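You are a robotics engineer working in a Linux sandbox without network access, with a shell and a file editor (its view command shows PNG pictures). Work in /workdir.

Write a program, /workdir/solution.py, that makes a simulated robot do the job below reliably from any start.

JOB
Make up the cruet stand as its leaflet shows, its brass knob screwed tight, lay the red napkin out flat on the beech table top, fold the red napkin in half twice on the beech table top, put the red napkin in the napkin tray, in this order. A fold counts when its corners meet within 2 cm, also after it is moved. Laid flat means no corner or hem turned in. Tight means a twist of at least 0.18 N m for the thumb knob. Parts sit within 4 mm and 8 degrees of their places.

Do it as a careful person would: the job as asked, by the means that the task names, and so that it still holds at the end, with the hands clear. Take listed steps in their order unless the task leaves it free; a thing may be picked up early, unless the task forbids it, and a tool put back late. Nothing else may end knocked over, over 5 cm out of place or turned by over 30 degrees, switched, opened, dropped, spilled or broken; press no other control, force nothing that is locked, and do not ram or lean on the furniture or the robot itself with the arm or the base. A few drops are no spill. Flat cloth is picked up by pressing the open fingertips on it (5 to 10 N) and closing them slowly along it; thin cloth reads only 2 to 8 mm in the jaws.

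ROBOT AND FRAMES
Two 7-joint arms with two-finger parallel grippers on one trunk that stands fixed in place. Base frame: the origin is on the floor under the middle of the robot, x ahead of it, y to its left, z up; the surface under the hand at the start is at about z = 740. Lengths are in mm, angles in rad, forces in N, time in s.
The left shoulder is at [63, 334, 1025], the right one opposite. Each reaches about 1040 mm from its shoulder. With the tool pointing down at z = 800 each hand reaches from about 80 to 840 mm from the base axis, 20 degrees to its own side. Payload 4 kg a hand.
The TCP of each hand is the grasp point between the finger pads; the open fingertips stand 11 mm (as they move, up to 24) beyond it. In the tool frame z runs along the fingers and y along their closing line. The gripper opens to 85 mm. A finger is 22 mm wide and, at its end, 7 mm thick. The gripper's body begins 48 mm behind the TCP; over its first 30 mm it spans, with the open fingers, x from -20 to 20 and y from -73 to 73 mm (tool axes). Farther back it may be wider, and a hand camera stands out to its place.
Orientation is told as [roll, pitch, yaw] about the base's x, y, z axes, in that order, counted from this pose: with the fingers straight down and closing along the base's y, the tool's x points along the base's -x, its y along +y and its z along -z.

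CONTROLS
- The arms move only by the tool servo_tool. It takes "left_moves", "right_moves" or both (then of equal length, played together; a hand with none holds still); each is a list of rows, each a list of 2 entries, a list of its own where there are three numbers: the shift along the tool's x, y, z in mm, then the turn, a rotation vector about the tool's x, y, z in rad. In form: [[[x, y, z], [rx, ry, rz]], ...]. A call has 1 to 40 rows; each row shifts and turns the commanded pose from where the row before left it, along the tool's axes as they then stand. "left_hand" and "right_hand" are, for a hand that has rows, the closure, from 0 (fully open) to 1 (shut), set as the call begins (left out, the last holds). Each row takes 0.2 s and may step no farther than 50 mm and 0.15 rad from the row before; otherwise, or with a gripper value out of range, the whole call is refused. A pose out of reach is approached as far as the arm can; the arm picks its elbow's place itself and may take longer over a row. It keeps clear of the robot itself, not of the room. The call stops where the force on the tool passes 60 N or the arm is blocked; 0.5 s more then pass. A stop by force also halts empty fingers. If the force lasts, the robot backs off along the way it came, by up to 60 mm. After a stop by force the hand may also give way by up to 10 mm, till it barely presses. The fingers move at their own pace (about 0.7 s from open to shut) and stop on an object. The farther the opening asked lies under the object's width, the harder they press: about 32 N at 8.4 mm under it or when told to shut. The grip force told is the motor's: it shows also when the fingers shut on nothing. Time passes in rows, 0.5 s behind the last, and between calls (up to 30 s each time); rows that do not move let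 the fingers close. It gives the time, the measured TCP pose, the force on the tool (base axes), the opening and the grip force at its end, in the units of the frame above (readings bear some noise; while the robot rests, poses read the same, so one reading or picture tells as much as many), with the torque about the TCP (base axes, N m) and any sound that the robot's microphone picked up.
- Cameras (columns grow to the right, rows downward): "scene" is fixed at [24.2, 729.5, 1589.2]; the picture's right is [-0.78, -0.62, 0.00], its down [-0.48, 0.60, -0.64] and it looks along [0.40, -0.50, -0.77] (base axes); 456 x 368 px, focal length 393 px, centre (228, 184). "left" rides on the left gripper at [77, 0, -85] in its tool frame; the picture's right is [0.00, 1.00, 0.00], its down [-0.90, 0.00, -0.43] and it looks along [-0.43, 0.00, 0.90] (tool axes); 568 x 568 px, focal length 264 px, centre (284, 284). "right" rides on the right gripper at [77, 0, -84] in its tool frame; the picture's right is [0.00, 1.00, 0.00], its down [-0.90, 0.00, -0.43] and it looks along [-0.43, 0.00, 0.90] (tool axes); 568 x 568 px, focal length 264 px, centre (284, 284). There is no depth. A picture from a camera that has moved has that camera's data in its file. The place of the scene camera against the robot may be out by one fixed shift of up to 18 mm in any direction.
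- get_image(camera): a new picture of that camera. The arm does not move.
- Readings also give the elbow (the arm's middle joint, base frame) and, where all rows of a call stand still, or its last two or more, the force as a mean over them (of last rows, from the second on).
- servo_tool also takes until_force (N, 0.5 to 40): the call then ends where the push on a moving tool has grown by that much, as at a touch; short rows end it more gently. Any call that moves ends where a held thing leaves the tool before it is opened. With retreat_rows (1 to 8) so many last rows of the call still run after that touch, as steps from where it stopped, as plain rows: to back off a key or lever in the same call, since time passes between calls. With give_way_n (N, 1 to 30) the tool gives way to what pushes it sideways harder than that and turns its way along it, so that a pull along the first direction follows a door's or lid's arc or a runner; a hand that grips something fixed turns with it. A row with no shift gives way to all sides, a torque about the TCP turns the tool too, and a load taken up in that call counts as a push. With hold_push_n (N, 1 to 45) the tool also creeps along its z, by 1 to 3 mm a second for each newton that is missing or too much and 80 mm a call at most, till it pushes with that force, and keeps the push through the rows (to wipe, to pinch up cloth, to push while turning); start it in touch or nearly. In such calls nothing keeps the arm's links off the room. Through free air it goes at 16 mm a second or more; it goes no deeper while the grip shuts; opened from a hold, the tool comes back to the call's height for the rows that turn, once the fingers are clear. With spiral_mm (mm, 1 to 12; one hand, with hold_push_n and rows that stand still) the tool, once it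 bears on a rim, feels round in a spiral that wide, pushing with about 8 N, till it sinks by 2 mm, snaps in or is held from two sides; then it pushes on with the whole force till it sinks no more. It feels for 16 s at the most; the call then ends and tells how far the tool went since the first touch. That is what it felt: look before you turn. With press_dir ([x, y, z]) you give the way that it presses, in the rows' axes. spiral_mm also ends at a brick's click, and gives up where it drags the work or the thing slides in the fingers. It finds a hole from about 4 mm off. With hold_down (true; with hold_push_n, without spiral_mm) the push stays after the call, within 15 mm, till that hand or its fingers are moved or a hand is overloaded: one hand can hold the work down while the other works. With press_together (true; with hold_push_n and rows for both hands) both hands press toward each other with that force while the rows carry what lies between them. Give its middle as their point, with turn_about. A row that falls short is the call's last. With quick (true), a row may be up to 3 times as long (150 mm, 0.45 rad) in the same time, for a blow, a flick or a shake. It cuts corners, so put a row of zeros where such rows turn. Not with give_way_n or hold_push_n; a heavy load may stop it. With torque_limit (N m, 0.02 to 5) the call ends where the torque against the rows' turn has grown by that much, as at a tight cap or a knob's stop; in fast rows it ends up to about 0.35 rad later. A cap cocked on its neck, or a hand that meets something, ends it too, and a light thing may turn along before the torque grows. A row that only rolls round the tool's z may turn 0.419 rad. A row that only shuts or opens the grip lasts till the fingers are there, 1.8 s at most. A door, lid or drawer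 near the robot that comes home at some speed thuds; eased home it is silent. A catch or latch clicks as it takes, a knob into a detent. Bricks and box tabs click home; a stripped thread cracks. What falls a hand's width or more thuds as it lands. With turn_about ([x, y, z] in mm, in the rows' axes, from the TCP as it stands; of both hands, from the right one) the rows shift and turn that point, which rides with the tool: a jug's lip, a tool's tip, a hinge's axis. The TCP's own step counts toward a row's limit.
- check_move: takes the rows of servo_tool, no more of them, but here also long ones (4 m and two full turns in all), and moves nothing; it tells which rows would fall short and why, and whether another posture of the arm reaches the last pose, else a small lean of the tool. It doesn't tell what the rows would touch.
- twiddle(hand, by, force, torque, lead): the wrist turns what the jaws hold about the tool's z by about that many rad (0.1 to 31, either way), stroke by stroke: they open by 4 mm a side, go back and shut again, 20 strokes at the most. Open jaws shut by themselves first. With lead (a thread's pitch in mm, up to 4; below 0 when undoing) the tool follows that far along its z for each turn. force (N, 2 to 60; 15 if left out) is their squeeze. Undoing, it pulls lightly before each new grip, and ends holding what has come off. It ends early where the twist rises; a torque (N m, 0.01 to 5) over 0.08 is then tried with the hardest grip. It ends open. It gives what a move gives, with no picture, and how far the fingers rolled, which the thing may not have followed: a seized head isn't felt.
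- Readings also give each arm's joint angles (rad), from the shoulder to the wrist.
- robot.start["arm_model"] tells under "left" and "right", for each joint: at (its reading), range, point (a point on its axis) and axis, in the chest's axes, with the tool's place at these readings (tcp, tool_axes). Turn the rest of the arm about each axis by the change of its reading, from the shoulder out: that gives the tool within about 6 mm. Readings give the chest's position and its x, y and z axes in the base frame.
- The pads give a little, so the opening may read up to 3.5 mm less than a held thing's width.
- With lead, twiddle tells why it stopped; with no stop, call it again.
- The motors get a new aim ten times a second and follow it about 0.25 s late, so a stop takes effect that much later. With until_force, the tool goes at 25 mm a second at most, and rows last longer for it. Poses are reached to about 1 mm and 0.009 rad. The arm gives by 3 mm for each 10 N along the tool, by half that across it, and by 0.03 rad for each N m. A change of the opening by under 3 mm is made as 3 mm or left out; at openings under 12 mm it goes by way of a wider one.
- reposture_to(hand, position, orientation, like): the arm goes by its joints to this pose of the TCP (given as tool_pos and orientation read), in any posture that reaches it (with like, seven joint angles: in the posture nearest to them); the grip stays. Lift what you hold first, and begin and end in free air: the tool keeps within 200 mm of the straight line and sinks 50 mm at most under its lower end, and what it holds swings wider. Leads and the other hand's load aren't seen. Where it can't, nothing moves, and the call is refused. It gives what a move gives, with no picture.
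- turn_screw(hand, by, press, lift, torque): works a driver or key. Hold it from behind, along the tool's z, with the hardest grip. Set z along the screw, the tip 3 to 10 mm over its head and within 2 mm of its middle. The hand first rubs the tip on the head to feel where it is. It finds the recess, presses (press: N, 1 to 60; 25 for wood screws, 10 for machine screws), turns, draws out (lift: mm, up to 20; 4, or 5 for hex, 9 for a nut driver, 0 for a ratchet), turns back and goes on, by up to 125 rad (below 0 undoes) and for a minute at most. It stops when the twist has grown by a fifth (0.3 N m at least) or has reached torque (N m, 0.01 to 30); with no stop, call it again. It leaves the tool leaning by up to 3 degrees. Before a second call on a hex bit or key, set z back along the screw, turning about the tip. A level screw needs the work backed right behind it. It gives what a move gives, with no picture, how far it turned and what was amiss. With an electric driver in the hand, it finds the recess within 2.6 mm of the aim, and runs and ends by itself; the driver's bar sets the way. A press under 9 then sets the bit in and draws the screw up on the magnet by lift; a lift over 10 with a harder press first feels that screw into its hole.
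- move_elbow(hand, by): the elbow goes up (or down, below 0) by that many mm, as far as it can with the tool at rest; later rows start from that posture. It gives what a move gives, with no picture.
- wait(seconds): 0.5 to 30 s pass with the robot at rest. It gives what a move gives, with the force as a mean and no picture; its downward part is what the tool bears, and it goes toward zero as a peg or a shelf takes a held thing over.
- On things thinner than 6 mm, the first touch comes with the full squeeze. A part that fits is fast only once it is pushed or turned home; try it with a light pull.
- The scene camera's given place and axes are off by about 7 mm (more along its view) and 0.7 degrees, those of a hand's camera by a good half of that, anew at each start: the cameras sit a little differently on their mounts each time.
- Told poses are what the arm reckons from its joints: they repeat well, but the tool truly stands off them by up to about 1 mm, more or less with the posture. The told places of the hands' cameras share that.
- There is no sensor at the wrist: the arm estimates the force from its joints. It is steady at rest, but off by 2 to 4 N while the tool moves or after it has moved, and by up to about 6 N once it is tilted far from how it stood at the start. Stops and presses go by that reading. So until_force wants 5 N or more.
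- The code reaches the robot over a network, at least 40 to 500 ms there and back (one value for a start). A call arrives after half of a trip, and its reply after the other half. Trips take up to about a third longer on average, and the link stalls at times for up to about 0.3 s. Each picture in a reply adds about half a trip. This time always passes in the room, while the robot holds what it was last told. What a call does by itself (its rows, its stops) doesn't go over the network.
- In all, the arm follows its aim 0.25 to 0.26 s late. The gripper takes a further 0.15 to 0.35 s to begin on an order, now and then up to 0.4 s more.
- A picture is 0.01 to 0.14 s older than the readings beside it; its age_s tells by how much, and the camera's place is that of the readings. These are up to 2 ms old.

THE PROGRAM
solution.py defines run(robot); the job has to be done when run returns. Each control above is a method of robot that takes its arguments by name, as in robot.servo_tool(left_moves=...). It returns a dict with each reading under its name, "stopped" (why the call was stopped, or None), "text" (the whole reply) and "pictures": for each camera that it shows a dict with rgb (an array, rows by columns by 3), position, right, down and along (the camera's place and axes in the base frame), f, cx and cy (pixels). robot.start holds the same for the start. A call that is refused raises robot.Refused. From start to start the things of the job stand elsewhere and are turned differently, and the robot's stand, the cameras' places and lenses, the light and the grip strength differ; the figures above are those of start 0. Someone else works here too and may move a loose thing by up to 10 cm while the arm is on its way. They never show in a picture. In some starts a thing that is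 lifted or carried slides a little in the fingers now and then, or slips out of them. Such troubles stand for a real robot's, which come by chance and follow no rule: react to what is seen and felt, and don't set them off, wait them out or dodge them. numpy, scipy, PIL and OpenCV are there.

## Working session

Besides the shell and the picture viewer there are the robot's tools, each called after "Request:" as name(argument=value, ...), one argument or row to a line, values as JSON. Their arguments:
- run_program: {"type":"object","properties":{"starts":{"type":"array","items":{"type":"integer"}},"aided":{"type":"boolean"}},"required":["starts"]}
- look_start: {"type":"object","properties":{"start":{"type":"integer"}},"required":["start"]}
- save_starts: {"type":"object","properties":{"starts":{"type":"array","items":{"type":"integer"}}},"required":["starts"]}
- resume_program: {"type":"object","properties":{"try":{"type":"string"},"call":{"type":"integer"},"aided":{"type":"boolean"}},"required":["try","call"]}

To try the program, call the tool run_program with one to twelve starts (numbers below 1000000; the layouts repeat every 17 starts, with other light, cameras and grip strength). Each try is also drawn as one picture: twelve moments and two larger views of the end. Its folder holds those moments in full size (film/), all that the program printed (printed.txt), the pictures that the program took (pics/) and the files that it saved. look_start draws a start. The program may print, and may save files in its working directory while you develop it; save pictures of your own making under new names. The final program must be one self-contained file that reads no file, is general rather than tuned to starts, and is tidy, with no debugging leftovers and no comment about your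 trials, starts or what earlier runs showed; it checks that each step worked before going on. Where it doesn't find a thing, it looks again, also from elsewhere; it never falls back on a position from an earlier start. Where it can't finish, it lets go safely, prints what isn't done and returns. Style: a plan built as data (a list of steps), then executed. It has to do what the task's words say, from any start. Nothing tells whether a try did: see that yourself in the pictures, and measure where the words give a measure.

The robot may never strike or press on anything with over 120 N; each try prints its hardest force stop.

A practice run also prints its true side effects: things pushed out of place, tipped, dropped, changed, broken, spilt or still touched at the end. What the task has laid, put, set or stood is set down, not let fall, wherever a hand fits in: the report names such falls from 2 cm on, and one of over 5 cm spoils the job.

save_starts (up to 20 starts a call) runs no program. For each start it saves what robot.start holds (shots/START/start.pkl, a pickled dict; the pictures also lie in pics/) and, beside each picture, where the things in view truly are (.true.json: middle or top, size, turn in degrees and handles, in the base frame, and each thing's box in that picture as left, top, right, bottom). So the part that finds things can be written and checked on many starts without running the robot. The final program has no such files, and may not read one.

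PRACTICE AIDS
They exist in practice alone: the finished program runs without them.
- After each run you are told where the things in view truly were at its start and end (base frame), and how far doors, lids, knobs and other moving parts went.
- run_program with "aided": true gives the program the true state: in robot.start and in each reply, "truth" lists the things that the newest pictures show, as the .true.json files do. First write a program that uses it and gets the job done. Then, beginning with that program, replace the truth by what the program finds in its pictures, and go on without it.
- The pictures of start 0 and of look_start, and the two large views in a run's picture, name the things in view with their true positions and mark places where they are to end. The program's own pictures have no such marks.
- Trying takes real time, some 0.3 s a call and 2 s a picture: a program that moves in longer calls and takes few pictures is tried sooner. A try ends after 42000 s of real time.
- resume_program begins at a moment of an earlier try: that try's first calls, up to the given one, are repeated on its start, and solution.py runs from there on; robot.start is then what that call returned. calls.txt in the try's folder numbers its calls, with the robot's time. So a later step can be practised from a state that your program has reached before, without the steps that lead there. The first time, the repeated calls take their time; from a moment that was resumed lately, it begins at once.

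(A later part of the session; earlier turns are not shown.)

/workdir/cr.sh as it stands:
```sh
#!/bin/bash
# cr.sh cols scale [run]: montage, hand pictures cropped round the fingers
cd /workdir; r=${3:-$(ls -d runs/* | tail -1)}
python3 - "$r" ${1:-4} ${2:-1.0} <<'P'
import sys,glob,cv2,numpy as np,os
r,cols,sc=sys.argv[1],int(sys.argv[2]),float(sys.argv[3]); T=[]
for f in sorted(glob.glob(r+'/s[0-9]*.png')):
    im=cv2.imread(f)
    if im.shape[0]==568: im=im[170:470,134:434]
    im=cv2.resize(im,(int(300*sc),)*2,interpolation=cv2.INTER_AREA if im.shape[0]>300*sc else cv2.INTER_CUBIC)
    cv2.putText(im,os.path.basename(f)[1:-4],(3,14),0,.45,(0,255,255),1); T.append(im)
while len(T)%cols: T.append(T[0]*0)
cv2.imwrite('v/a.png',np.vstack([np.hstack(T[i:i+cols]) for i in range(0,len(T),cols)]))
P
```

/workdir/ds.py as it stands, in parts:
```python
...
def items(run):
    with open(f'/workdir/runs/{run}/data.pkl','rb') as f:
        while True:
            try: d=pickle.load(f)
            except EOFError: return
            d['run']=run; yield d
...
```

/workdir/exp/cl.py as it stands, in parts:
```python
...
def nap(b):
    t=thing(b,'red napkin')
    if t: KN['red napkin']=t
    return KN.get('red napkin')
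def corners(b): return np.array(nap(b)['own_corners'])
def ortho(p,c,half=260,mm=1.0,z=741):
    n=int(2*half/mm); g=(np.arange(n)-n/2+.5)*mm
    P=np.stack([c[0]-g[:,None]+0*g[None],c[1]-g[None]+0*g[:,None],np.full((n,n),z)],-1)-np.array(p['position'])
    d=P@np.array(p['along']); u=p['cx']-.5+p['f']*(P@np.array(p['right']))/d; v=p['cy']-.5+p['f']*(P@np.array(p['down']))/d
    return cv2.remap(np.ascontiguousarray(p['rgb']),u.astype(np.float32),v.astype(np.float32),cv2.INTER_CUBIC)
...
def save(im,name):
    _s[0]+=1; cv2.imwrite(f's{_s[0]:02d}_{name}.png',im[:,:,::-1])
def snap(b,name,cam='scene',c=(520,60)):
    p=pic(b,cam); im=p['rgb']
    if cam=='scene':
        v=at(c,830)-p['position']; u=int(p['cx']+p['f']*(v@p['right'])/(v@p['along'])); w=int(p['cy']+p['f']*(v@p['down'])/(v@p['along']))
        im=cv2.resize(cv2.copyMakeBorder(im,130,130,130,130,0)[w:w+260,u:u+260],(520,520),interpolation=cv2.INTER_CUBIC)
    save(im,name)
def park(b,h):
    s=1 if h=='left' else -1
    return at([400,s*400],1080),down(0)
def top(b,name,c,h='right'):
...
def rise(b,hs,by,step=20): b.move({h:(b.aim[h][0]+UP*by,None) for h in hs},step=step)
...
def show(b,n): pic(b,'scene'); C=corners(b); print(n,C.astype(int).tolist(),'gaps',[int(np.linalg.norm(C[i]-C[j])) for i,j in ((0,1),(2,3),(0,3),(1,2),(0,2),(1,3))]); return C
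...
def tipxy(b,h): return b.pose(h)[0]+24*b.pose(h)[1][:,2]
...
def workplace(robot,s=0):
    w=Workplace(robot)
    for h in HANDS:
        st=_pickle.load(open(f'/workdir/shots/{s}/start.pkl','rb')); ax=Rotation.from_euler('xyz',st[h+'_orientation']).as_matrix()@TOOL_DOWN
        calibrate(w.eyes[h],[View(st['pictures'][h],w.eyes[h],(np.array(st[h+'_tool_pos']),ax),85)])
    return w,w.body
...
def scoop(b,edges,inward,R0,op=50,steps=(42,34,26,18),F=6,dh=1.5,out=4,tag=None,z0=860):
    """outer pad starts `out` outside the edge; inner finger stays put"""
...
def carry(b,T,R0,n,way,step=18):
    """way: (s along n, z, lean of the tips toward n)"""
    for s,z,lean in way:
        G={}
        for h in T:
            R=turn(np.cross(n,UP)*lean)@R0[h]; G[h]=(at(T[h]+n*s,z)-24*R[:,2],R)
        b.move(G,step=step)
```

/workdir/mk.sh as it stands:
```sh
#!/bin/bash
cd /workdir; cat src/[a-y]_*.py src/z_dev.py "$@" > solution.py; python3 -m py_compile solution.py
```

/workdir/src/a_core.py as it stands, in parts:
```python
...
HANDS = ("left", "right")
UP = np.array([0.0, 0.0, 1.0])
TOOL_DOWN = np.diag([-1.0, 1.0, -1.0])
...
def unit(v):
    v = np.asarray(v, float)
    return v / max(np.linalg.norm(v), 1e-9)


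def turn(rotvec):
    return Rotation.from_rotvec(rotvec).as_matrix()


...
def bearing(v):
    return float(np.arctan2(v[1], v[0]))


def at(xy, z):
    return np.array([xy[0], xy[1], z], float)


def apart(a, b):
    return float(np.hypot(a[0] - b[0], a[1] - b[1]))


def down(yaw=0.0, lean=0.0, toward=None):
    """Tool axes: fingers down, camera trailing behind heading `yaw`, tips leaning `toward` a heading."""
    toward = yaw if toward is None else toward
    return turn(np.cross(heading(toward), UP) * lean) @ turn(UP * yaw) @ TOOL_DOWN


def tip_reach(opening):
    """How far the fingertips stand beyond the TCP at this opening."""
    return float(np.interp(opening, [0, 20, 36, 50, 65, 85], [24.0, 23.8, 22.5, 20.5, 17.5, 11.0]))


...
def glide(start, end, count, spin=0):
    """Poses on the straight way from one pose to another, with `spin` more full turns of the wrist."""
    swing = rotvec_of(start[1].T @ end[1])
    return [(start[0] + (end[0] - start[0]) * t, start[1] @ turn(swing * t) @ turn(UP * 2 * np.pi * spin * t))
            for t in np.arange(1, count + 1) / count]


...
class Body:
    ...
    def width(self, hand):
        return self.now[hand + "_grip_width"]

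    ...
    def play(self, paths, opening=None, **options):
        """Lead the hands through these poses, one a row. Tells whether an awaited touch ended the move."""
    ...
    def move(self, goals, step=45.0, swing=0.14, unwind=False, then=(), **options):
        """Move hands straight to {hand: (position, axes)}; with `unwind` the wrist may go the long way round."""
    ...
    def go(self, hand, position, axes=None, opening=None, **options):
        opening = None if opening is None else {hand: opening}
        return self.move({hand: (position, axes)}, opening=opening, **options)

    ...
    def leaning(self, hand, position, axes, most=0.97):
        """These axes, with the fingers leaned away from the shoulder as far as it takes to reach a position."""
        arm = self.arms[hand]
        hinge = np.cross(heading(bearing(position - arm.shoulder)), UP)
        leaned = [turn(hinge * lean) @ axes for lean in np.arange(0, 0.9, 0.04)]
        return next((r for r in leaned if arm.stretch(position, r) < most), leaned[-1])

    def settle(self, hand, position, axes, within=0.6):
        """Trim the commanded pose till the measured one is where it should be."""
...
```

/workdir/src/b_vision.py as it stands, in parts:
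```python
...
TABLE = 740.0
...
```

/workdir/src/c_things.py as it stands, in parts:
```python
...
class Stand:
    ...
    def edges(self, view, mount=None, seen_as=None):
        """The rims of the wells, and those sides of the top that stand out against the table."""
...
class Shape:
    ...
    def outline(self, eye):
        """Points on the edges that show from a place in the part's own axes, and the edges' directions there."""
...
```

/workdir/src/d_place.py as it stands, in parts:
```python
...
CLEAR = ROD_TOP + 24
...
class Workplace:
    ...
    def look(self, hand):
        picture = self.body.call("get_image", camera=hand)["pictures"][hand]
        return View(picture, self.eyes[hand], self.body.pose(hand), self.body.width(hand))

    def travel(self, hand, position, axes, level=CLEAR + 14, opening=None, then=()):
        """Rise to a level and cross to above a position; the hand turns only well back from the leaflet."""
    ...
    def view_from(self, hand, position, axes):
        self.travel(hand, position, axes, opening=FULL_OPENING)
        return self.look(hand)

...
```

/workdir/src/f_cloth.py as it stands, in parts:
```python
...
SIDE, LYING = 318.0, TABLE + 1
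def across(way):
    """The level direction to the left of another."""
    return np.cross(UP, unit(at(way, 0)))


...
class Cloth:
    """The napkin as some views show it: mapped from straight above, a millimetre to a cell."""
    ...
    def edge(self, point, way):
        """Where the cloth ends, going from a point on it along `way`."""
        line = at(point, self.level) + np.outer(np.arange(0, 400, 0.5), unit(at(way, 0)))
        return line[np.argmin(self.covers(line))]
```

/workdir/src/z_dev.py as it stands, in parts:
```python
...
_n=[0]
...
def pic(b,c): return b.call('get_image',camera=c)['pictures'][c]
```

View /workdir/v/a.png

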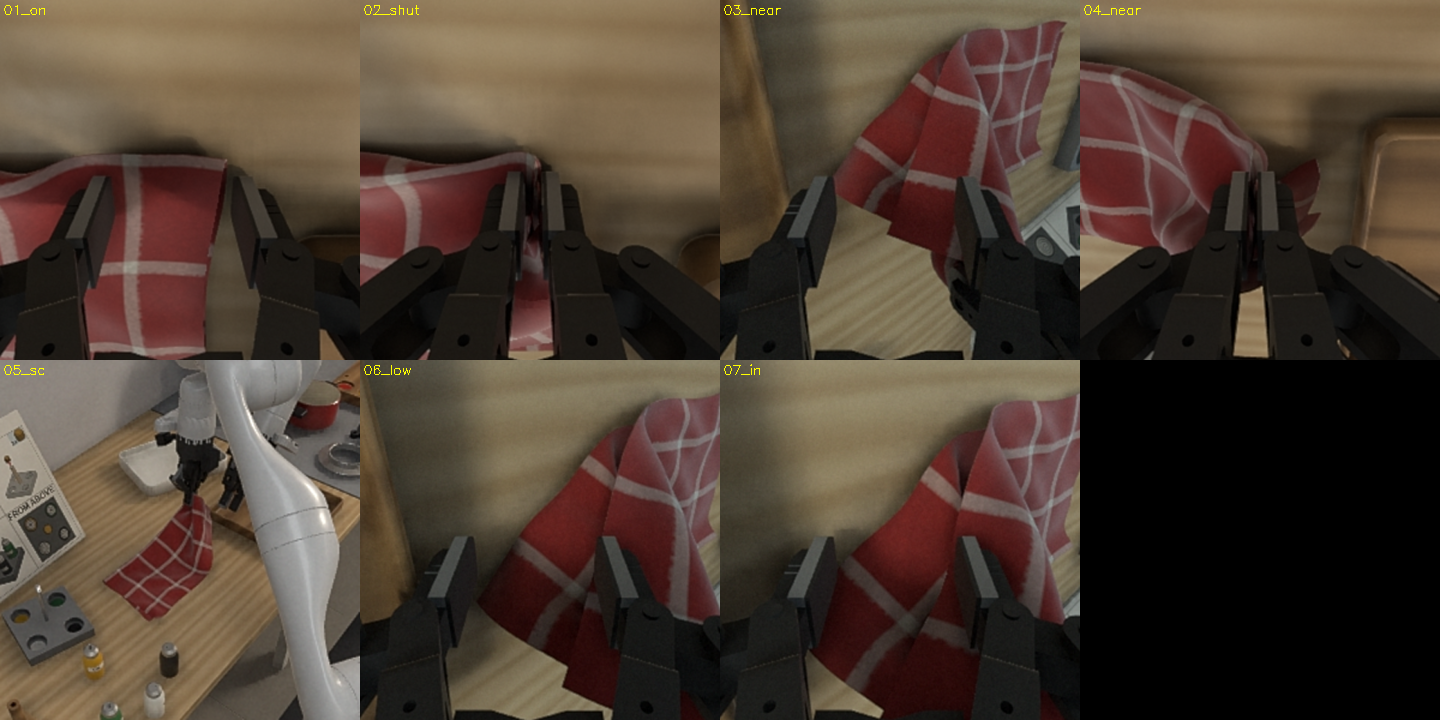

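```bash
cd /workdir
cat > exp/g1.py <<'E'
OP,STEPS,GRIP=50,(42,34,26,18),40
def run(robot):
    w,b=workplace(robot); c=(500,70); pic(b,'right'); C=corners(b)
    m=at(C.mean(0),0); far=max(range(1,4),key=lambda i:np.linalg.norm(C[i]-C[0])); n=unit(at(C[far]-C[0],0))
    if n[0]+n[1]<0: n=-n
    e=across(n)
    if e[0]+e[1]<0: e=-e
    R={'right':down(bearing(e)),'left':down(bearing(-e))}
    b.go('right',at([500,60],1040),down(0),opening=85,unwind=True); cl=Cloth([w.look('right')],(520,70))
    mid=cl.middle; side={'right':-e,'left':e}; hemside=max(side,key=lambda h:side[h]@(m-mid))
    E={h:cl.edge(cl.edge(mid-n*130,side[h])-side[h]*(24 if h==hemside else 17),-n) for h in HANDS}
    Far={h:cl.edge(cl.edge(mid+n*130,side[h])-side[h]*(24 if h==hemside else 17),n) for h in HANDS}
    print(hemside,{h:(E[h].round(),Far[h].round()) for h in E}); show(b,'start')
    b.go('right',at(E['right']+n*20,884),R['right'],opening=OP,unwind=True)
    b.go('left',at(E['left']+n*20+e*40+[0,100,0],900),R['left'],unwind=True)
    scoop(b,E,n,R,op=OP,steps=STEPS,tag=hemside); show(b,'shut')
    T={h:tipxy(b,h) for h in E}; L=np.mean([(Far[h]-E[h])@n for h in E])-2*GRIP; r=L/2
    carry(b,T,R,n,[(20,765,0),(r,741+0.88*r,0)]); show(b,'top')
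    carry(b,T,R,n,[(L-15,775,0),(L+4,755,0)]); snap(b,'down',hemside); show(b,'down')
    b.play({h:glide(b.aim[h],(b.aim[h][0]+n*20-UP*4,b.aim[h][1]),2) for h in HANDS},{h:50 for h in HANDS}); snap(b,'opened',hemside); show(b,'opened')
    b.move({h:(b.aim[h][0]+n*60,None) for h in HANDS},step=10); snap(b,'swept',hemside); show(b,'swept')
    rise(b,HANDS,60)
    C=top(b,'fold2',c); show(b,'fold2')
E
./mk.sh exp/cl.py exp/g1.py
```

```text
(no output)
```

Request:
resume_program(
  try="029_start0",
  call=183,
  aided=true,
)

```text
start 0: the program crashed; ended at 478 s after 31 calls; force stops 0; side effects: tt stand is still touched; tt napkin is still touched; picture: runs/049_start0/film.png
truly, at the start (base frame, mm): cruet stand middle [625.0, 358.0, 803.0], turned -108.0 degrees; handle post middle [487.0, 543.0, 796.0], turned -90.0 degrees; salt shaker middle [344.0, 370.0, 778.0], turned -42.0 degrees; pepper shaker middle [376.0, 288.0, 778.0], turned 62.0 degrees; sesame oil cruet middle [481.0, 378.0, 784.0], turned -110.0 degrees; rice vinegar cruet middle [376.0, 443.0, 784.0], turned -11.0 degrees; thumb knob middle [441.0, 585.0, 751.0], turned -153.0 degrees; red napkin middle [765.0, -213.0, 770.0], its own corners [[749.0, -84.0, 759.0], [663.0, -251.0, 756.0], [801.0, -341.0, 757.0], [862.0, -172.0, 757.0]], 32% lying open; beech table top top [648.0, 100.0, 740.0], turned -90.0 degrees; napkin tray top [458.0, -220.0, 745.0], turned -90.0 degrees; napkin tray middle [458.0, -220.0, 754.0], turned -90.0 degrees; peg board middle [457.0, 543.0, 755.0], turned -90.0 degrees; leaflet middle [848.0, 332.0, 873.0], turned -89.0 degrees
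truly, at the end (base frame, mm): cruet stand middle [626.0, 359.0, 803.0], turned -108.0 degrees; handle post middle [487.0, 543.0, 796.0], turned -90.0 degrees; salt shaker middle [344.0, 370.0, 778.0], turned -42.0 degrees; pepper shaker middle [376.0, 288.0, 778.0], turned 62.0 degrees; sesame oil cruet middle [481.0, 378.0, 784.0], turned -110.0 degrees; rice vinegar cruet middle [376.0, 443.0, 784.0], turned -11.0 degrees; thumb knob middle [441.0, 585.0, 751.0], turned -153.0 degrees; red napkin middle [547.0, 177.0, 746.0], its own corners [[466.0, 252.0, 743.0], [457.0, 241.0, 753.0], [479.0, 254.0, 755.0], [481.0, 236.0, 757.0]], 28% lying open; beech table top top [648.0, 100.0, 740.0], turned -90.0 degrees; napkin tray top [458.0, -220.0, 745.0], turned -90.0 degrees; leaflet middle [848.0, 332.0, 873.0], turned -89.0 degrees; peg board middle [457.0, 543.0, 755.0], turned -90.0 degrees
right {'left': (array([595., -74., 741.]), array([598., 241., 741.])), 'right': (array([481., -69., 741.]), array([488., 253., 741.]))}
start [[472, 254, 743], [465, 247, 753], [455, -67, 741], [465, -64, 741]] gaps [14, 10, 318, 314, 321, 311]
scooped [('left', 4.0), ('right', 7.3)]
shut [[471, 251, 743], [463, 242, 752], [460, -34, 745], [470, -35, 740]] gaps [15, 11, 286, 276, 285, 277]
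top [[471, 251, 743], [462, 242, 752], [466, 86, 849], [476, 87, 843]] gaps [15, 11, 192, 183, 196, 180]
down [[467, 251, 743], [459, 242, 752], [473, 209, 758], [482, 209, 752]] gaps [15, 10, 45, 36, 45, 40]
opened [[466, 251, 743], [457, 241, 753], [478, 250, 757], [482, 224, 761]] gaps [16, 26, 36, 23, 18, 31]
Traceback (most recent call last):
  File "solution.py", line 1663, in run
    b.move({h:(b.aim[h][0]+n*60,None) for h in HANDS},step=10); snap(b,'swept',hemside); show(b,'swept')
    ~~~~~~^^^^^^^^^^^^^^^^^^^^^^^^^^^^^^^^^^^^^^^^^^^^^^^^^^^^
  File "solution.py", line 232, in move
    return self.play({h: glide(self.aim[h], g, count, spins[h]) for h, g in goals.items()}, **options)
           ~~~~~~~~~^^^^^^^^^^^^^^^^^^^^^^^^^^^^^^^^^^^^^^^^^^^^^^^^^^^^^^^^^^^^^^^^^^^^^^^^^^^^^^^^^^
  File "solution.py", line 1591, in _play2
    try: return _play(self,*a,**k)
                ~~~~~^^^^^^^^^^^^^
  File "solution.py", line 190, in play
    raise OutOfReach(f"the {hand} hand cannot reach {np.round(aim_p)}")
<run_path>.OutOfReach: the right hand cannot reach [500. 289. 775.]
```

```bash
cd /workdir && ./cr.sh 3 1.2
```

```text
(no output)
```

View /workdir/v/a.png

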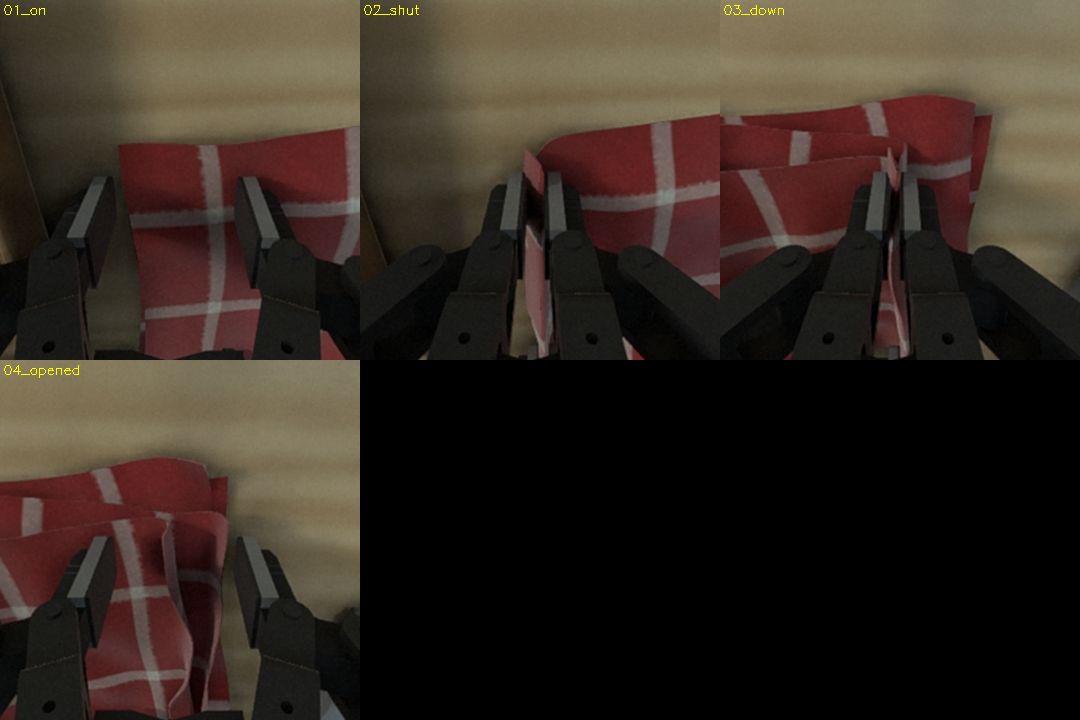

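```bash
cd /workdir
grep -n "#2[0-9]\|#3" runs/049*/log.txt | cut -c1-230 | tail -12; sed -n '/^class Table/,$p' src/c_things.py; tail -3 runs/028*/printed.txt
```

```text
20:#20   pic scene [[471.0, 251.0, 743.0], [463.0, 242.0, 752.0], [460.0, -34.0, 745.0], [470.0, -35.0, 740.0]] 0.46
21:#21 466.3 servo L2 [597.0, -13.3, 784.3] [0.0, -0.0, 3.09] q[1.0, 0.4, 1.1, -0.7] F[0, 1, -1] w4.0 g8.5 R2 [482.8, -12.8, 785.4] [-0.0, 0.0, -0.06] q[1.5, 0.9, 1.0, 1.8] F[-1, -1, 1] w4.0 g31.7  [12s] 
22:#22 468.7 servo L8 [604.0, 84.4, 870.1] [0.0, 0.0, 3.09] q[1.2, 0.5, 1.2, -0.7] F[0, 0, 0] w4.0 g8.4 R8 [488.7, 86.2, 869.3] [-0.0, 0.0, -0.05] q[1.1, 0.8, 1.3, 1.9] F[-1, 0, 0] w4.0 g31.9  [16s] 
23:#23   pic scene [[471.0, 251.0, 743.0], [462.0, 242.0, 752.0], [466.0, 86.0, 849.0], [476.0, 87.0, 843.0]] 0.3
24:#24 471.3 servo L7 [609.6, 187.9, 799.2] [0.0, -0.0, 3.09] q[1.3, 0.6, 1.0, -0.6] F[0, 0, 0] w4.0 g8.1 R7 [494.2, 189.6, 798.2] [-0.0, 0.0, -0.05] q[0.7, 0.8, 1.4, 1.9] F[1, -2, 1] w4.0 g31.2  [15s] 
25:#25 472.4 servo L2 [610.8, 207.6, 779.2] [0.0, -0.0, 3.09] q[1.4, 0.6, 1.0, -0.6] F[1, 1, 1] w4.0 g8.7 R2 [495.0, 209.2, 778.8] [-0.0, 0.0, -0.05] q[0.6, 0.8, 1.4, 1.9] F[1, -1, 1] w4.0 g32.0  [9s] 
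26:#26   pic right [[467.0, 251.0, 743.0], [459.0, 242.0, 752.0], [473.0, 209.0, 759.0], [482.0, 209.0, 752.0]] 0.26
27:#27   pic scene [[467.0, 251.0, 743.0], [459.0, 242.0, 752.0], [473.0, 209.0, 758.0], [482.0, 209.0, 752.0]] 0.26
28:#28 475.0 servo L2 [612.1, 227.1, 775.6] [0.0, 0.0, 3.09] q[1.4, 0.6, 1.0, -0.5] F[0, 0, 0] w50.2 g0.0 R2 [496.0, 228.2, 774.4] [-0.0, 0.0, -0.05] q[0.5, 0.8, 1.4, 2.0] F[0, 1, 0] w50.5 g0.0  [10s] 
29:#29   pic right [[466.0, 251.0, 743.0], [457.0, 241.0, 753.0], [478.0, 250.0, 757.0], [482.0, 224.0, 761.0]] 0.27
30:#30   pic scene [[466.0, 251.0, 743.0], [457.0, 241.0, 753.0], [478.0, 250.0, 757.0], [482.0, 224.0, 761.0]] 0.27
31:#31 477.4 servo L7 [613.0, 257.4, 776.4] [0.01, -0.0, 3.08] q[1.4, 0.6, 0.9, -0.5] F[-1, -4, 1] w50.5 g0.0 R7 [496.7, 257.8, 774.3] [0.0, 0.0, -0.05] q[0.0, 0.8, 1.6, 2.2] F[0, -1, -1] w50.5 g0.1  [6s] {'right hand out of reach
class Table:
    """The beech top: its front and left edges, where it is bare, and where the leaflet stands on it."""

    CELL = 5.0
    XS, YS = np.arange(150, 1150, CELL), np.arange(-750, 900, CELL)

    def __init__(self, views, stand):
        self.plane = mesh(self.XS, self.YS, TABLE)
        beech = np.max([view.tint_at("beech", self.plane) for view in views], 0) > 0.2
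        labels, _ = ndimage.label(ndimage.binary_opening(beech, iterations=2))
        self.bare = labels == np.bincount(labels.ravel())[1:].argmax() + 1
        self.front = self.XS[np.argmax(self.bare.sum(1) > 60)]
        self.left = self.YS[::-1][np.argmax(self.bare.sum(0)[::-1] > 30)]
        x, y = self.plane[..., 0], self.plane[..., 1]
        back = ~self.bare & (x > self.front + 380) & (y < self.left - 10) & (y > self.left - 560)
        back &= stand.outside_by(self.plane) > 8
        labels, count = ndimage.label(ndimage.binary_opening(back, np.ones((13, 13))))
        sheet = labels == np.bincount(labels.ravel())[1:].argmax() + 1
        self.leaflet_foot = x[sheet].min()
        across = y[sheet & (x < self.leaflet_foot + 60)]
        self.leaflet_span = across.min(), across.max()

    def leaflet_cloud(self):
        face = mesh(np.arange(0, 100, 3.0), np.arange(self.leaflet_span[0] - 5, self.leaflet_span[1] + 15, 10), 0)
        face[..., 2] = 2.7 * face[..., 0]
        return face.reshape(-1, 3) + [self.leaflet_foot, 0, TABLE]

    def may_bear(self, points):
        """Where a loose part can rest: on the beech top or the table beside it, off the leaflet and the basket."""
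        x, y = points[..., 0], points[..., 1]
        behind = (x > self.leaflet_foot + 10) & (y > self.leaflet_span[0])
        behind |= (x > self.front + 240) & (y < self.left - 550)
        return (x > self.front - 3) & (x < self.front + 600) & (y < self.left + 200) & (y > self.left - 680) & ~behind
d02 call 23 open 0.94 [[671, 259, 741], [366, 237, 754], [339, -60, 741], [652, -57, 741]] sides [316, 306, 298, 313] diag [460, 410]
held [446, 451] [ 1.3 -0.4  5.4] [-2.1  1.9  8.9]
d13b call 34 open 0.97 [[643, 271, 741], [328, 265, 748], [323, -37, 741], [641, -44, 741]] sides [315, 315, 302, 318] diag [444, 439]
```

```bash
cd /workdir && cat >> src/f_cloth.py <<'E'

    def tip(self, way):
        """The point of the outline that lies farthest along a direction."""
        return self.outline[np.argmax(self.outline @ way)]
E
cat > src/g_napkin.py <<'E'


# ---------------------------------------------------------------- handling the napkin

SIDES = {"left": 1, "right": -1}
SCOOP_OPENINGS = (50, 42, 34, 26, 18)
TENT = 41.0


def tips_at(point, axes, opening=0.0):
    """The pose that puts the fingertips at a point."""
    return np.asarray(point, float) - axes[:, 2] * tip_reach(opening), axes


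class Napkin:
    """Spreading, folding and stowing the napkin."""

    def __init__(self, place):
        self.place, self.body = place, place.body
        self.spot = None

    def tips(self, hand):
        position, axes = self.body.pose(hand)
        return position + axes[:, 2] * tip_reach(self.body.width(hand))

    def reaching(self, hand, point, axes, opening=0.0):
        """The pose with the fingertips at a point, leaned as far as it takes to reach there."""
        axes = self.body.leaning(hand, tips_at(point, axes, opening)[0], axes, 0.985)
        return tips_at(point, axes, opening)

    def lead(self, points, axes, opening=0.0, step=20.0, **options):
        """Move the fingertips of one hand or both straight to {hand: point}."""
        return self.body.move({h: self.reaching(h, p, axes[h], opening) for h, p in points.items()}, step, **options)

    def hover(self, poses, opening):
        """Bring the hands, from their own sides, to poses just above the cloth."""
        body, middle = self.body, np.mean([p for p, _ in poses.values()], 0)
        for hand, (position, axes) in poses.items():
            self.place.travel(hand, at(position + 50 * unit(position - middle), CLEAR), axes, opening=opening)
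        body.move({h: self.reaching(h, at(p, TABLE + 70), r) for h, (p, r) in poses.items()}, opening=dict.fromkeys(poses, opening))
        body.move(poses, step=30)
        for hand, pose in poses.items():
            body.settle(hand, *pose, 1.0)

    def press(self, poses, rows, opening=None):
        """Bear on the cloth while the hands shift to these poses and the fingers to an opening."""
        body = self.body
        body.play({h: [(at(p, body.aim[h][0][2]), r)] * rows for h, (p, r) in poses.items()},
                  None if opening is None else dict.fromkeys(poses, opening), hold_push_n=6)
        body.aim.update({hand: body.pose(hand) for hand in poses})

    def scoop(self, edges, inward, axes):
        """Take all layers at {hand: point of an edge}: one finger pins them, the other sweeps the edge up to it."""
        def poses(opening):
            lean = turn(across(inward) * -1.5 / (opening + 7))
            return {h: tips_at(at(p + inward * (46 - opening / 2), TABLE + 9), lean @ axes[h], opening)
                    for h, p in edges.items()}

        self.hover(poses(SCOOP_OPENINGS[0]), SCOOP_OPENINGS[0])
        self.press(poses(SCOOP_OPENINGS[0]), 6)
        for opening in SCOOP_OPENINGS[1:]:
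            self.press(poses(opening), 2, opening)
        self.press(poses(SCOOP_OPENINGS[-1]), 3, 0)

    def fold(self, cloth, way, layers):
        """Carry the end that lies against `way` over to the other end."""
        side = across(way) * np.sign(across(way).sum())

        def end(toward):
            corners = {h: cloth.tip(toward + s * side) for h, s in SIDES.items()}
            line = unit(corners["left"] - corners["right"])
            outward = across(line) * np.sign(across(line) @ toward)
            points = {h: cloth.edge(corners[h] - s * 21 * line - 25 * outward, outward) for h, s in SIDES.items()}
            return points, line, outward, {h: down(bearing(-s * line)) for h, s in SIDES.items()}

        (grips, _, behind, axes), (goals, line, ahead, final) = end(-way), end(way)
        self.scoop(grips, -behind, axes)
        DEV(self, "scooped")
        start = {hand: self.tips(hand) for hand in HANDS}
        middle, span = (goals["left"] + goals["right"]) / 2, apart(*start.values())
        stop = {h: middle + s * span / 2 * line - ahead * (TENT - 2 * layers) for h, s in SIDES.items()}
        length, top = apart(start["left"], stop["left"]), TABLE + 4 * layers
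        for share, height in ((0.08, top + 20), (0.5, top + 0.42 * length), (0.94, top + 27), (1.0, top + 7)):
            self.lead({h: at(start[h] + share * (stop[h] - start[h]), height) for h in HANDS}, final if share > 0.3 else axes)
        DEV(self, "down")
        self.lead({h: at(stop[h] + 12 * ahead, top + 5) for h in HANDS}, final, 30, step=6, opening_=0) if 0 else None
        self.body.move({h: self.reaching(h, at(stop[h] + 12 * ahead, top + 5), final[h], 30) for h in HANDS}, 6, opening=dict.fromkeys(HANDS, 30))
        DEV(self, "opened")
        self.lead({h: at(stop[h] + 62 * ahead, top + 5) for h in HANDS}, final, 30, step=12)
        DEV(self, "swept")
        self.lead({h: at(stop[h] + 62 * ahead, top + 70) for h in HANDS}, final, 30, step=40)

    def survey(self):
        """Look down on the work spot with the right hand, the left one out of the way."""
        self.place.park("left")
        return Cloth([self.place.view_from("right", at(self.spot, 1040), TOOL_DOWN)], self.spot)
E
sed -i '/opening_=0) if 0/d' src/g_napkin.py
cat >> src/z_dev.py <<'E'
def DEV(*a): pass
E
cat >> exp/cl.py <<'E'
def gaps(b,n):
    C=corners(b); print(f'{n:8s}',C.astype(int).tolist(),'gaps',[int(np.linalg.norm(C[i]-C[j])) for i,j in ((0,1),(2,3),(0,3),(1,2),(0,2),(1,3))])
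def DEV(nk,tag):
    b=nk.body
    for h in DEVCAMS.get(tag,''): snap(b,tag+h,{'l':'left','r':'right','s':'scene'}[h])
    if not DEVCAMS.get(tag): pic(b,'scene')
    gaps(b,tag); print('   tips',[(nk.tips(h).round().astype(int).tolist(),b.width(h)) for h in HANDS])
DEVCAMS={}
def look(nk,name):
    cl=nk.survey(); b=nk.body; p=b.now['pictures']['right']; C=corners(b); c=cl.middle; half=max(110,np.abs(cl.outline-c).max()+25)
    im=ortho(p,c,half,half/260)
    for i,k in enumerate(C):
        u=(int(260+(c[1]-k[1])*260/half),int(260+(c[0]-k[0])*260/half)); cv2.circle(im,u,3,(0,255,255),-1); cv2.putText(im,str(i),(u[0]+4,u[1]-4),0,.5,(0,255,255),1)
    save(im,name); gaps(b,name); print('   call',_n[0],'t',b.now['time_s'],'open',nap(b)['lies_open'],'area',round(cl.area/SIDE**2,3)); return cl
E
cat > exp/g3.py <<'E'
DEVCAMS.update(down='r',swept='r')
def run(robot):
    w,b=workplace(robot); nk=Napkin(w); nk.spot=np.array([480.,110,741])
    cl=look(nk,'flat')
    nk.fold(cl,np.array([-1.,0,0]),1)
    nk.spot=np.array([420.,110,741]); cl=look(nk,'fold1')
    nk.fold(cl,np.array([0,-1.,0]),2)
    nk.spot=np.array([420.,40,741]); cl=look(nk,'fold2')
E
./mk.sh exp/cl.py exp/g3.py
```

```text
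(no output)
```

Request:
resume_program(
  try="028_start0",
  call=159,
  aided=true,
)

```text
start 0: the program ran to its end; ended at 475 s after 57 calls; force stops 0; side effects: none; picture: runs/050_start0/film.png
truly, at the start (base frame, mm): cruet stand middle [625.0, 358.0, 803.0], turned -108.0 degrees; handle post middle [487.0, 543.0, 796.0], turned -90.0 degrees; salt shaker middle [344.0, 370.0, 778.0], turned -42.0 degrees; pepper shaker middle [376.0, 288.0, 778.0], turned 62.0 degrees; sesame oil cruet middle [481.0, 378.0, 784.0], turned -110.0 degrees; rice vinegar cruet middle [376.0, 443.0, 784.0], turned -11.0 degrees; thumb knob middle [441.0, 585.0, 751.0], turned -153.0 degrees; red napkin middle [765.0, -213.0, 770.0], its own corners [[749.0, -84.0, 759.0], [663.0, -251.0, 756.0], [801.0, -341.0, 757.0], [862.0, -172.0, 757.0]], 32% lying open; beech table top top [648.0, 100.0, 740.0], turned -90.0 degrees; napkin tray top [458.0, -220.0, 745.0], turned -90.0 degrees; napkin tray middle [458.0, -220.0, 754.0], turned -90.0 degrees; peg board middle [457.0, 543.0, 755.0], turned -90.0 degrees; leaflet middle [848.0, 332.0, 873.0], turned -89.0 degrees
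truly, at the end (base frame, mm): cruet stand middle [625.0, 358.0, 803.0], turned -108.0 degrees; handle post middle [487.0, 543.0, 796.0], turned -90.0 degrees; salt shaker middle [344.0, 370.0, 778.0], turned -42.0 degrees; pepper shaker middle [376.0, 288.0, 778.0], turned 62.0 degrees; sesame oil cruet middle [481.0, 378.0, 784.0], turned -110.0 degrees; rice vinegar cruet middle [376.0, 443.0, 784.0], turned -11.0 degrees; thumb knob middle [441.0, 585.0, 751.0], turned -153.0 degrees; red napkin middle [409.0, 23.0, 744.0], its own corners [[317.0, -53.0, 741.0], [340.0, -43.0, 756.0], [327.0, -33.0, 741.0], [320.0, -32.0, 742.0]], 26% lying open; beech table top top [648.0, 100.0, 740.0], turned -90.0 degrees; napkin tray top [457.0, -229.0, 745.0], turned -90.0 degrees; peg board middle [457.0, 543.0, 755.0], turned -90.0 degrees; napkin tray middle [457.0, -229.0, 754.0], turned -90.0 degrees
flat     [[643, 271, 741], [328, 265, 748], [323, -37, 741], [641, -44, 741]] gaps [315, 318, 315, 302, 444, 439]
   call 3 t 379.1 open 0.97 area 0.93
scooped  [[601, 268, 743], [334, 271, 748], [326, -39, 741], [602, -34, 741]] gaps [267, 276, 302, 310, 412, 406]
   tips [([600, 248, 741], 2.3), ([602, -20, 741], 2.0)]
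down     [[367, 270, 752], [332, 272, 749], [326, -39, 741], [365, -33, 751]] gaps [35, 40, 303, 311, 311, 306]
   tips [([366, 249, 750], 2.3), ([364, -19, 751], 2.0)]
opened   [[358, 259, 772], [332, 272, 749], [328, -40, 741], [365, -36, 755]] gaps [37, 39, 295, 312, 302, 309]
   tips [([354, 250, 749], 30.4), ([352, -19, 749], 30.0)]
swept    [[316, 266, 749], [332, 273, 748], [326, -39, 741], [315, -36, 751]] gaps [17, 15, 302, 312, 305, 309]
   tips [([305, 250, 749], 30.4), ([302, -19, 749], 30.0)]
fold1    [[319, 265, 756], [332, 273, 749], [326, -39, 741], [323, -38, 755]] gaps [16, 14, 303, 312, 304, 311]
   call 29 t 429.6 open 0.5 area 0.485
scooped  [[314, 237, 770], [335, 238, 744], [331, -35, 741], [329, -32, 755]] gaps [33, 14, 269, 273, 274, 270]
   tips [([454, 228, 742], 2.3), ([342, 237, 741], 2.6)]
down     [[321, -7, 782], [343, -7, 757], [327, -34, 741], [322, -30, 750]] gaps [33, 11, 39, 35, 49, 31]
   tips [([460, -21, 754], 2.3), ([349, -8, 755], 2.3)]
opened   [[324, -37, 779], [352, -12, 777], [327, -33, 741], [322, -32, 749]] gaps [37, 9, 30, 48, 38, 45]
   tips [([459, -32, 752], 30.4), ([348, -20, 753], 29.7)]
swept    [[317, -53, 741], [340, -43, 756], [327, -33, 741], [320, -32, 742]] gaps [29, 7, 21, 22, 22, 26]
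   tips [([454, -82, 752], 30.4), ([343, -70, 752], 29.7)]
fold2    [[317, -53, 741], [340, -43, 756], [327, -33, 741], [320, -32, 742]] gaps [29, 7, 21, 22, 22, 26]
   call 57 t 474.4 open 0.26 area 0.245
```

```bash
cd /workdir && ./cr.sh 4 1.2
```

```text
(no output)
```

View /workdir/v/a.png

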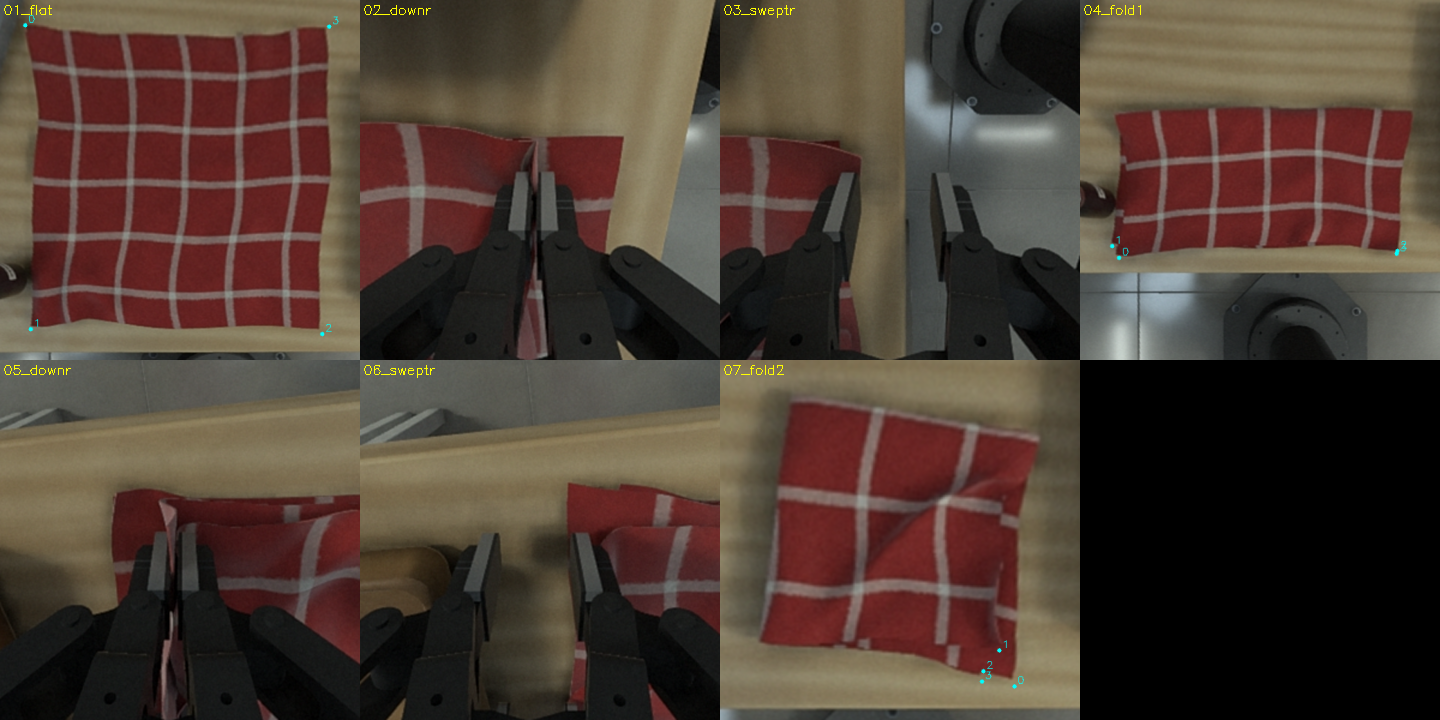

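```bash
cd /workdir
tail -1 runs/050*/calls.txt
cat > exp/g4.py <<'E'
DEVCAMS.update(scooped='r',hung='rs',down='r')
def run(robot):
    w,b=workplace(robot); nk=Napkin(w); nk.spot=np.array([420.,40,741])
    cl=look(nk,'packet'); C=corners(b); d=unit(at(cl.middle-C.mean(0),0)); v=cl.tip(d); d=unit(at(v-C.mean(0),0)); print(v,d)
    R={'right':down(bearing(d)-np.pi/2)}
    nk.scoop({'right':v},-d,R); DEV(nk,'scooped')
    p=nk.tips('right')
    nk.lead({'right':at(p,780)},R); nk.lead({'right':at(p-d*110,975)},R); DEV(nk,'hung')
    for s,z in ((-150,960),(-100,925),(-10,840),(30,775),(40,757)): nk.lead({'right':at(p+d*s,z)},R)
    DEV(nk,'down')
    b.go('right',b.aim['right'][0]+d*12,opening=40); b.go('right',b.aim['right'][0]+d*15+UP*60)
    nk.spot=np.array([450.,70,741]); look(nk,'laid')
E
./mk.sh exp/cl.py exp/g4.py
```

```text
216 474.6 s get_image
```

Request:
resume_program(
  try="050_start0",
  call=216,
  aided=true,
)

```text
start 0: the program ran to its end; ended at 515 s after 30 calls; force stops 0; side effects: none; picture: runs/051_start0/film.png
truly, at the start (base frame, mm): cruet stand middle [625.0, 358.0, 803.0], turned -108.0 degrees; handle post middle [487.0, 543.0, 796.0], turned -90.0 degrees; salt shaker middle [344.0, 370.0, 778.0], turned -42.0 degrees; pepper shaker middle [376.0, 288.0, 778.0], turned 62.0 degrees; sesame oil cruet middle [481.0, 378.0, 784.0], turned -110.0 degrees; rice vinegar cruet middle [376.0, 443.0, 784.0], turned -11.0 degrees; thumb knob middle [441.0, 585.0, 751.0], turned -153.0 degrees; red napkin middle [765.0, -213.0, 770.0], its own corners [[749.0, -84.0, 759.0], [663.0, -251.0, 756.0], [801.0, -341.0, 757.0], [862.0, -172.0, 757.0]], 32% lying open; beech table top top [648.0, 100.0, 740.0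], turned -90.0 degrees; napkin tray top [458.0, -220.0, 745.0], turned -90.0 degrees; napkin tray middle [458.0, -220.0, 754.0], turned -90.0 degrees; peg board middle [457.0, 543.0, 755.0], turned -90.0 degrees; leaflet middle [848.0, 332.0, 873.0], turned -89.0 degrees
truly, at the end (base frame, mm): cruet stand middle [625.0, 358.0, 803.0], turned -108.0 degrees; handle post middle [487.0, 543.0, 796.0], turned -90.0 degrees; salt shaker middle [344.0, 370.0, 778.0], turned -42.0 degrees; pepper shaker middle [376.0, 288.0, 778.0], turned 62.0 degrees; sesame oil cruet middle [481.0, 378.0, 784.0], turned -110.0 degrees; rice vinegar cruet middle [376.0, 443.0, 784.0], turned -11.0 degrees; thumb knob middle [441.0, 585.0, 751.0], turned -153.0 degrees; red napkin middle [470.0, 74.0, 746.0], its own corners [[396.0, 5.0, 741.0], [394.0, 22.0, 771.0], [390.0, 47.0, 741.0], [377.0, 25.0, 752.0]], 26% lying open; beech table top top [648.0, 100.0, 740.0], turned -90.0 degrees; napkin tray top [457.0, -229.0, 745.0], turned -90.0 degrees; peg board middle [457.0, 543.0, 755.0], turned -90.0 degrees; napkin tray middle [457.0, -229.0, 754.0], turned -90.0 degrees
packet   [[317, -53, 741], [340, -43, 756], [327, -33, 741], [320, -32, 742]] gaps [29, 7, 21, 22, 22, 26]
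   call 3 t 477.1 open 0.26 area 0.245
[499.  89. 741.] [0.80110999 0.59851715 0.        ]
scooped  [[327, -53, 741], [348, -42, 755], [334, -32, 741], [328, -31, 742]] gaps [27, 6, 22, 22, 22, 26]
   tips [([400, 420, 1057], 30.4), ([470, 67, 742], 4.3)]
hung     [[379, -2, 784], [363, -9, 804], [381, 31, 797], [361, 15, 795]] gaps [26, 25, 27, 44, 35, 25]
   tips [([400, 420, 1057], 30.4), ([381, 2, 976], 3.6)]
down     [[397, 5, 741], [394, 21, 771], [389, 47, 741], [376, 25, 752]] gaps [34, 27, 31, 40, 42, 26]
   tips [([400, 420, 1057], 30.4), ([502, 92, 758], 3.6)]
laid     [[396, 5, 741], [394, 22, 771], [390, 47, 741], [377, 25, 752]] gaps [34, 27, 29, 39, 42, 25]
   call 30 t 514.0 open 0.26 area 0.243
```

```bash
cd /workdir && ./cr.sh 3 1.2
```

```text
(no output)
```

View /workdir/v/a.png

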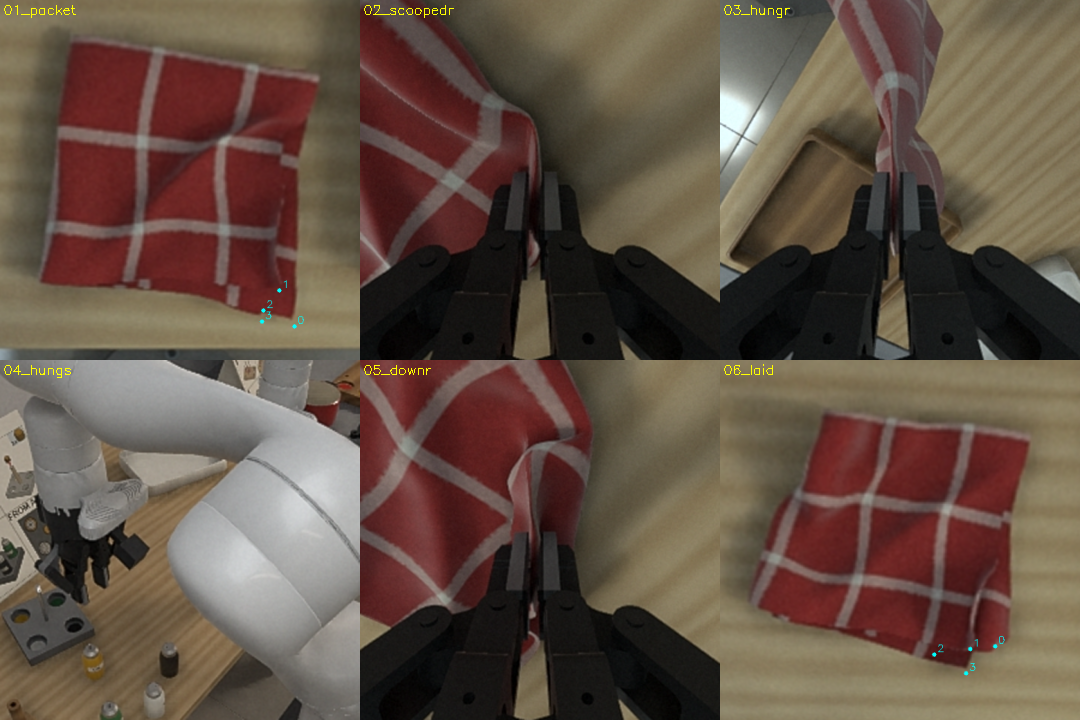

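```bash
cd /workdir
cat > exp/g5.py <<'E'
def nudge(nk,P,D,R,F,parts=1,tag=''):
    b=nk.body
    nk.lead({h:at(p,770) for h,p in P.items()},R,step=40); nk.lead({h:at(p,748) for h,p in P.items()},R)
    b.play({h:[b.aim[h]]*5 for h in P},hold_push_n=F)
    for k in range(parts):
        for h in P: b.aim[h]=b.pose(h)
        b.play({h:glide(b.aim[h],(b.aim[h][0]+np.array(D[h])/parts,b.aim[h][1]),3) for h in P},hold_push_n=F); DEV(nk,tag+f'drag{k}')
    for h in P: b.aim[h]=b.pose(h)
    rise(b,list(P),25); DEV(nk,tag+'off')
def run(robot):
    w,b=workplace(robot); nk=Napkin(w); pic(b,'scene'); C=corners(b); gaps(b,'start')
    R={'left':down(-np.pi/2),'right':down(np.pi/2)}
    P={'left':C[1]+[30,-30,0],'right':C[2]+[30,30,0]}
    for h in HANDS: w.travel(h,at(P[h],880),R[h],opening=0)
    nudge(nk,P,{'left':[12,8,0],'right':[14,4,0]},R,5,2,'a')
    C=corners(b); P={'left':C[1]+[30,-30,0],'right':C[2]+[30,30,0]}
    nudge(nk,P,{'left':[12,0,0],'right':[12,0,0]},R,5,2,'b')
    nk.spot=np.array([520.,90,741]); look(nk,'end')
E
./mk.sh exp/cl.py exp/g5.py
```

```text
(no output)
```

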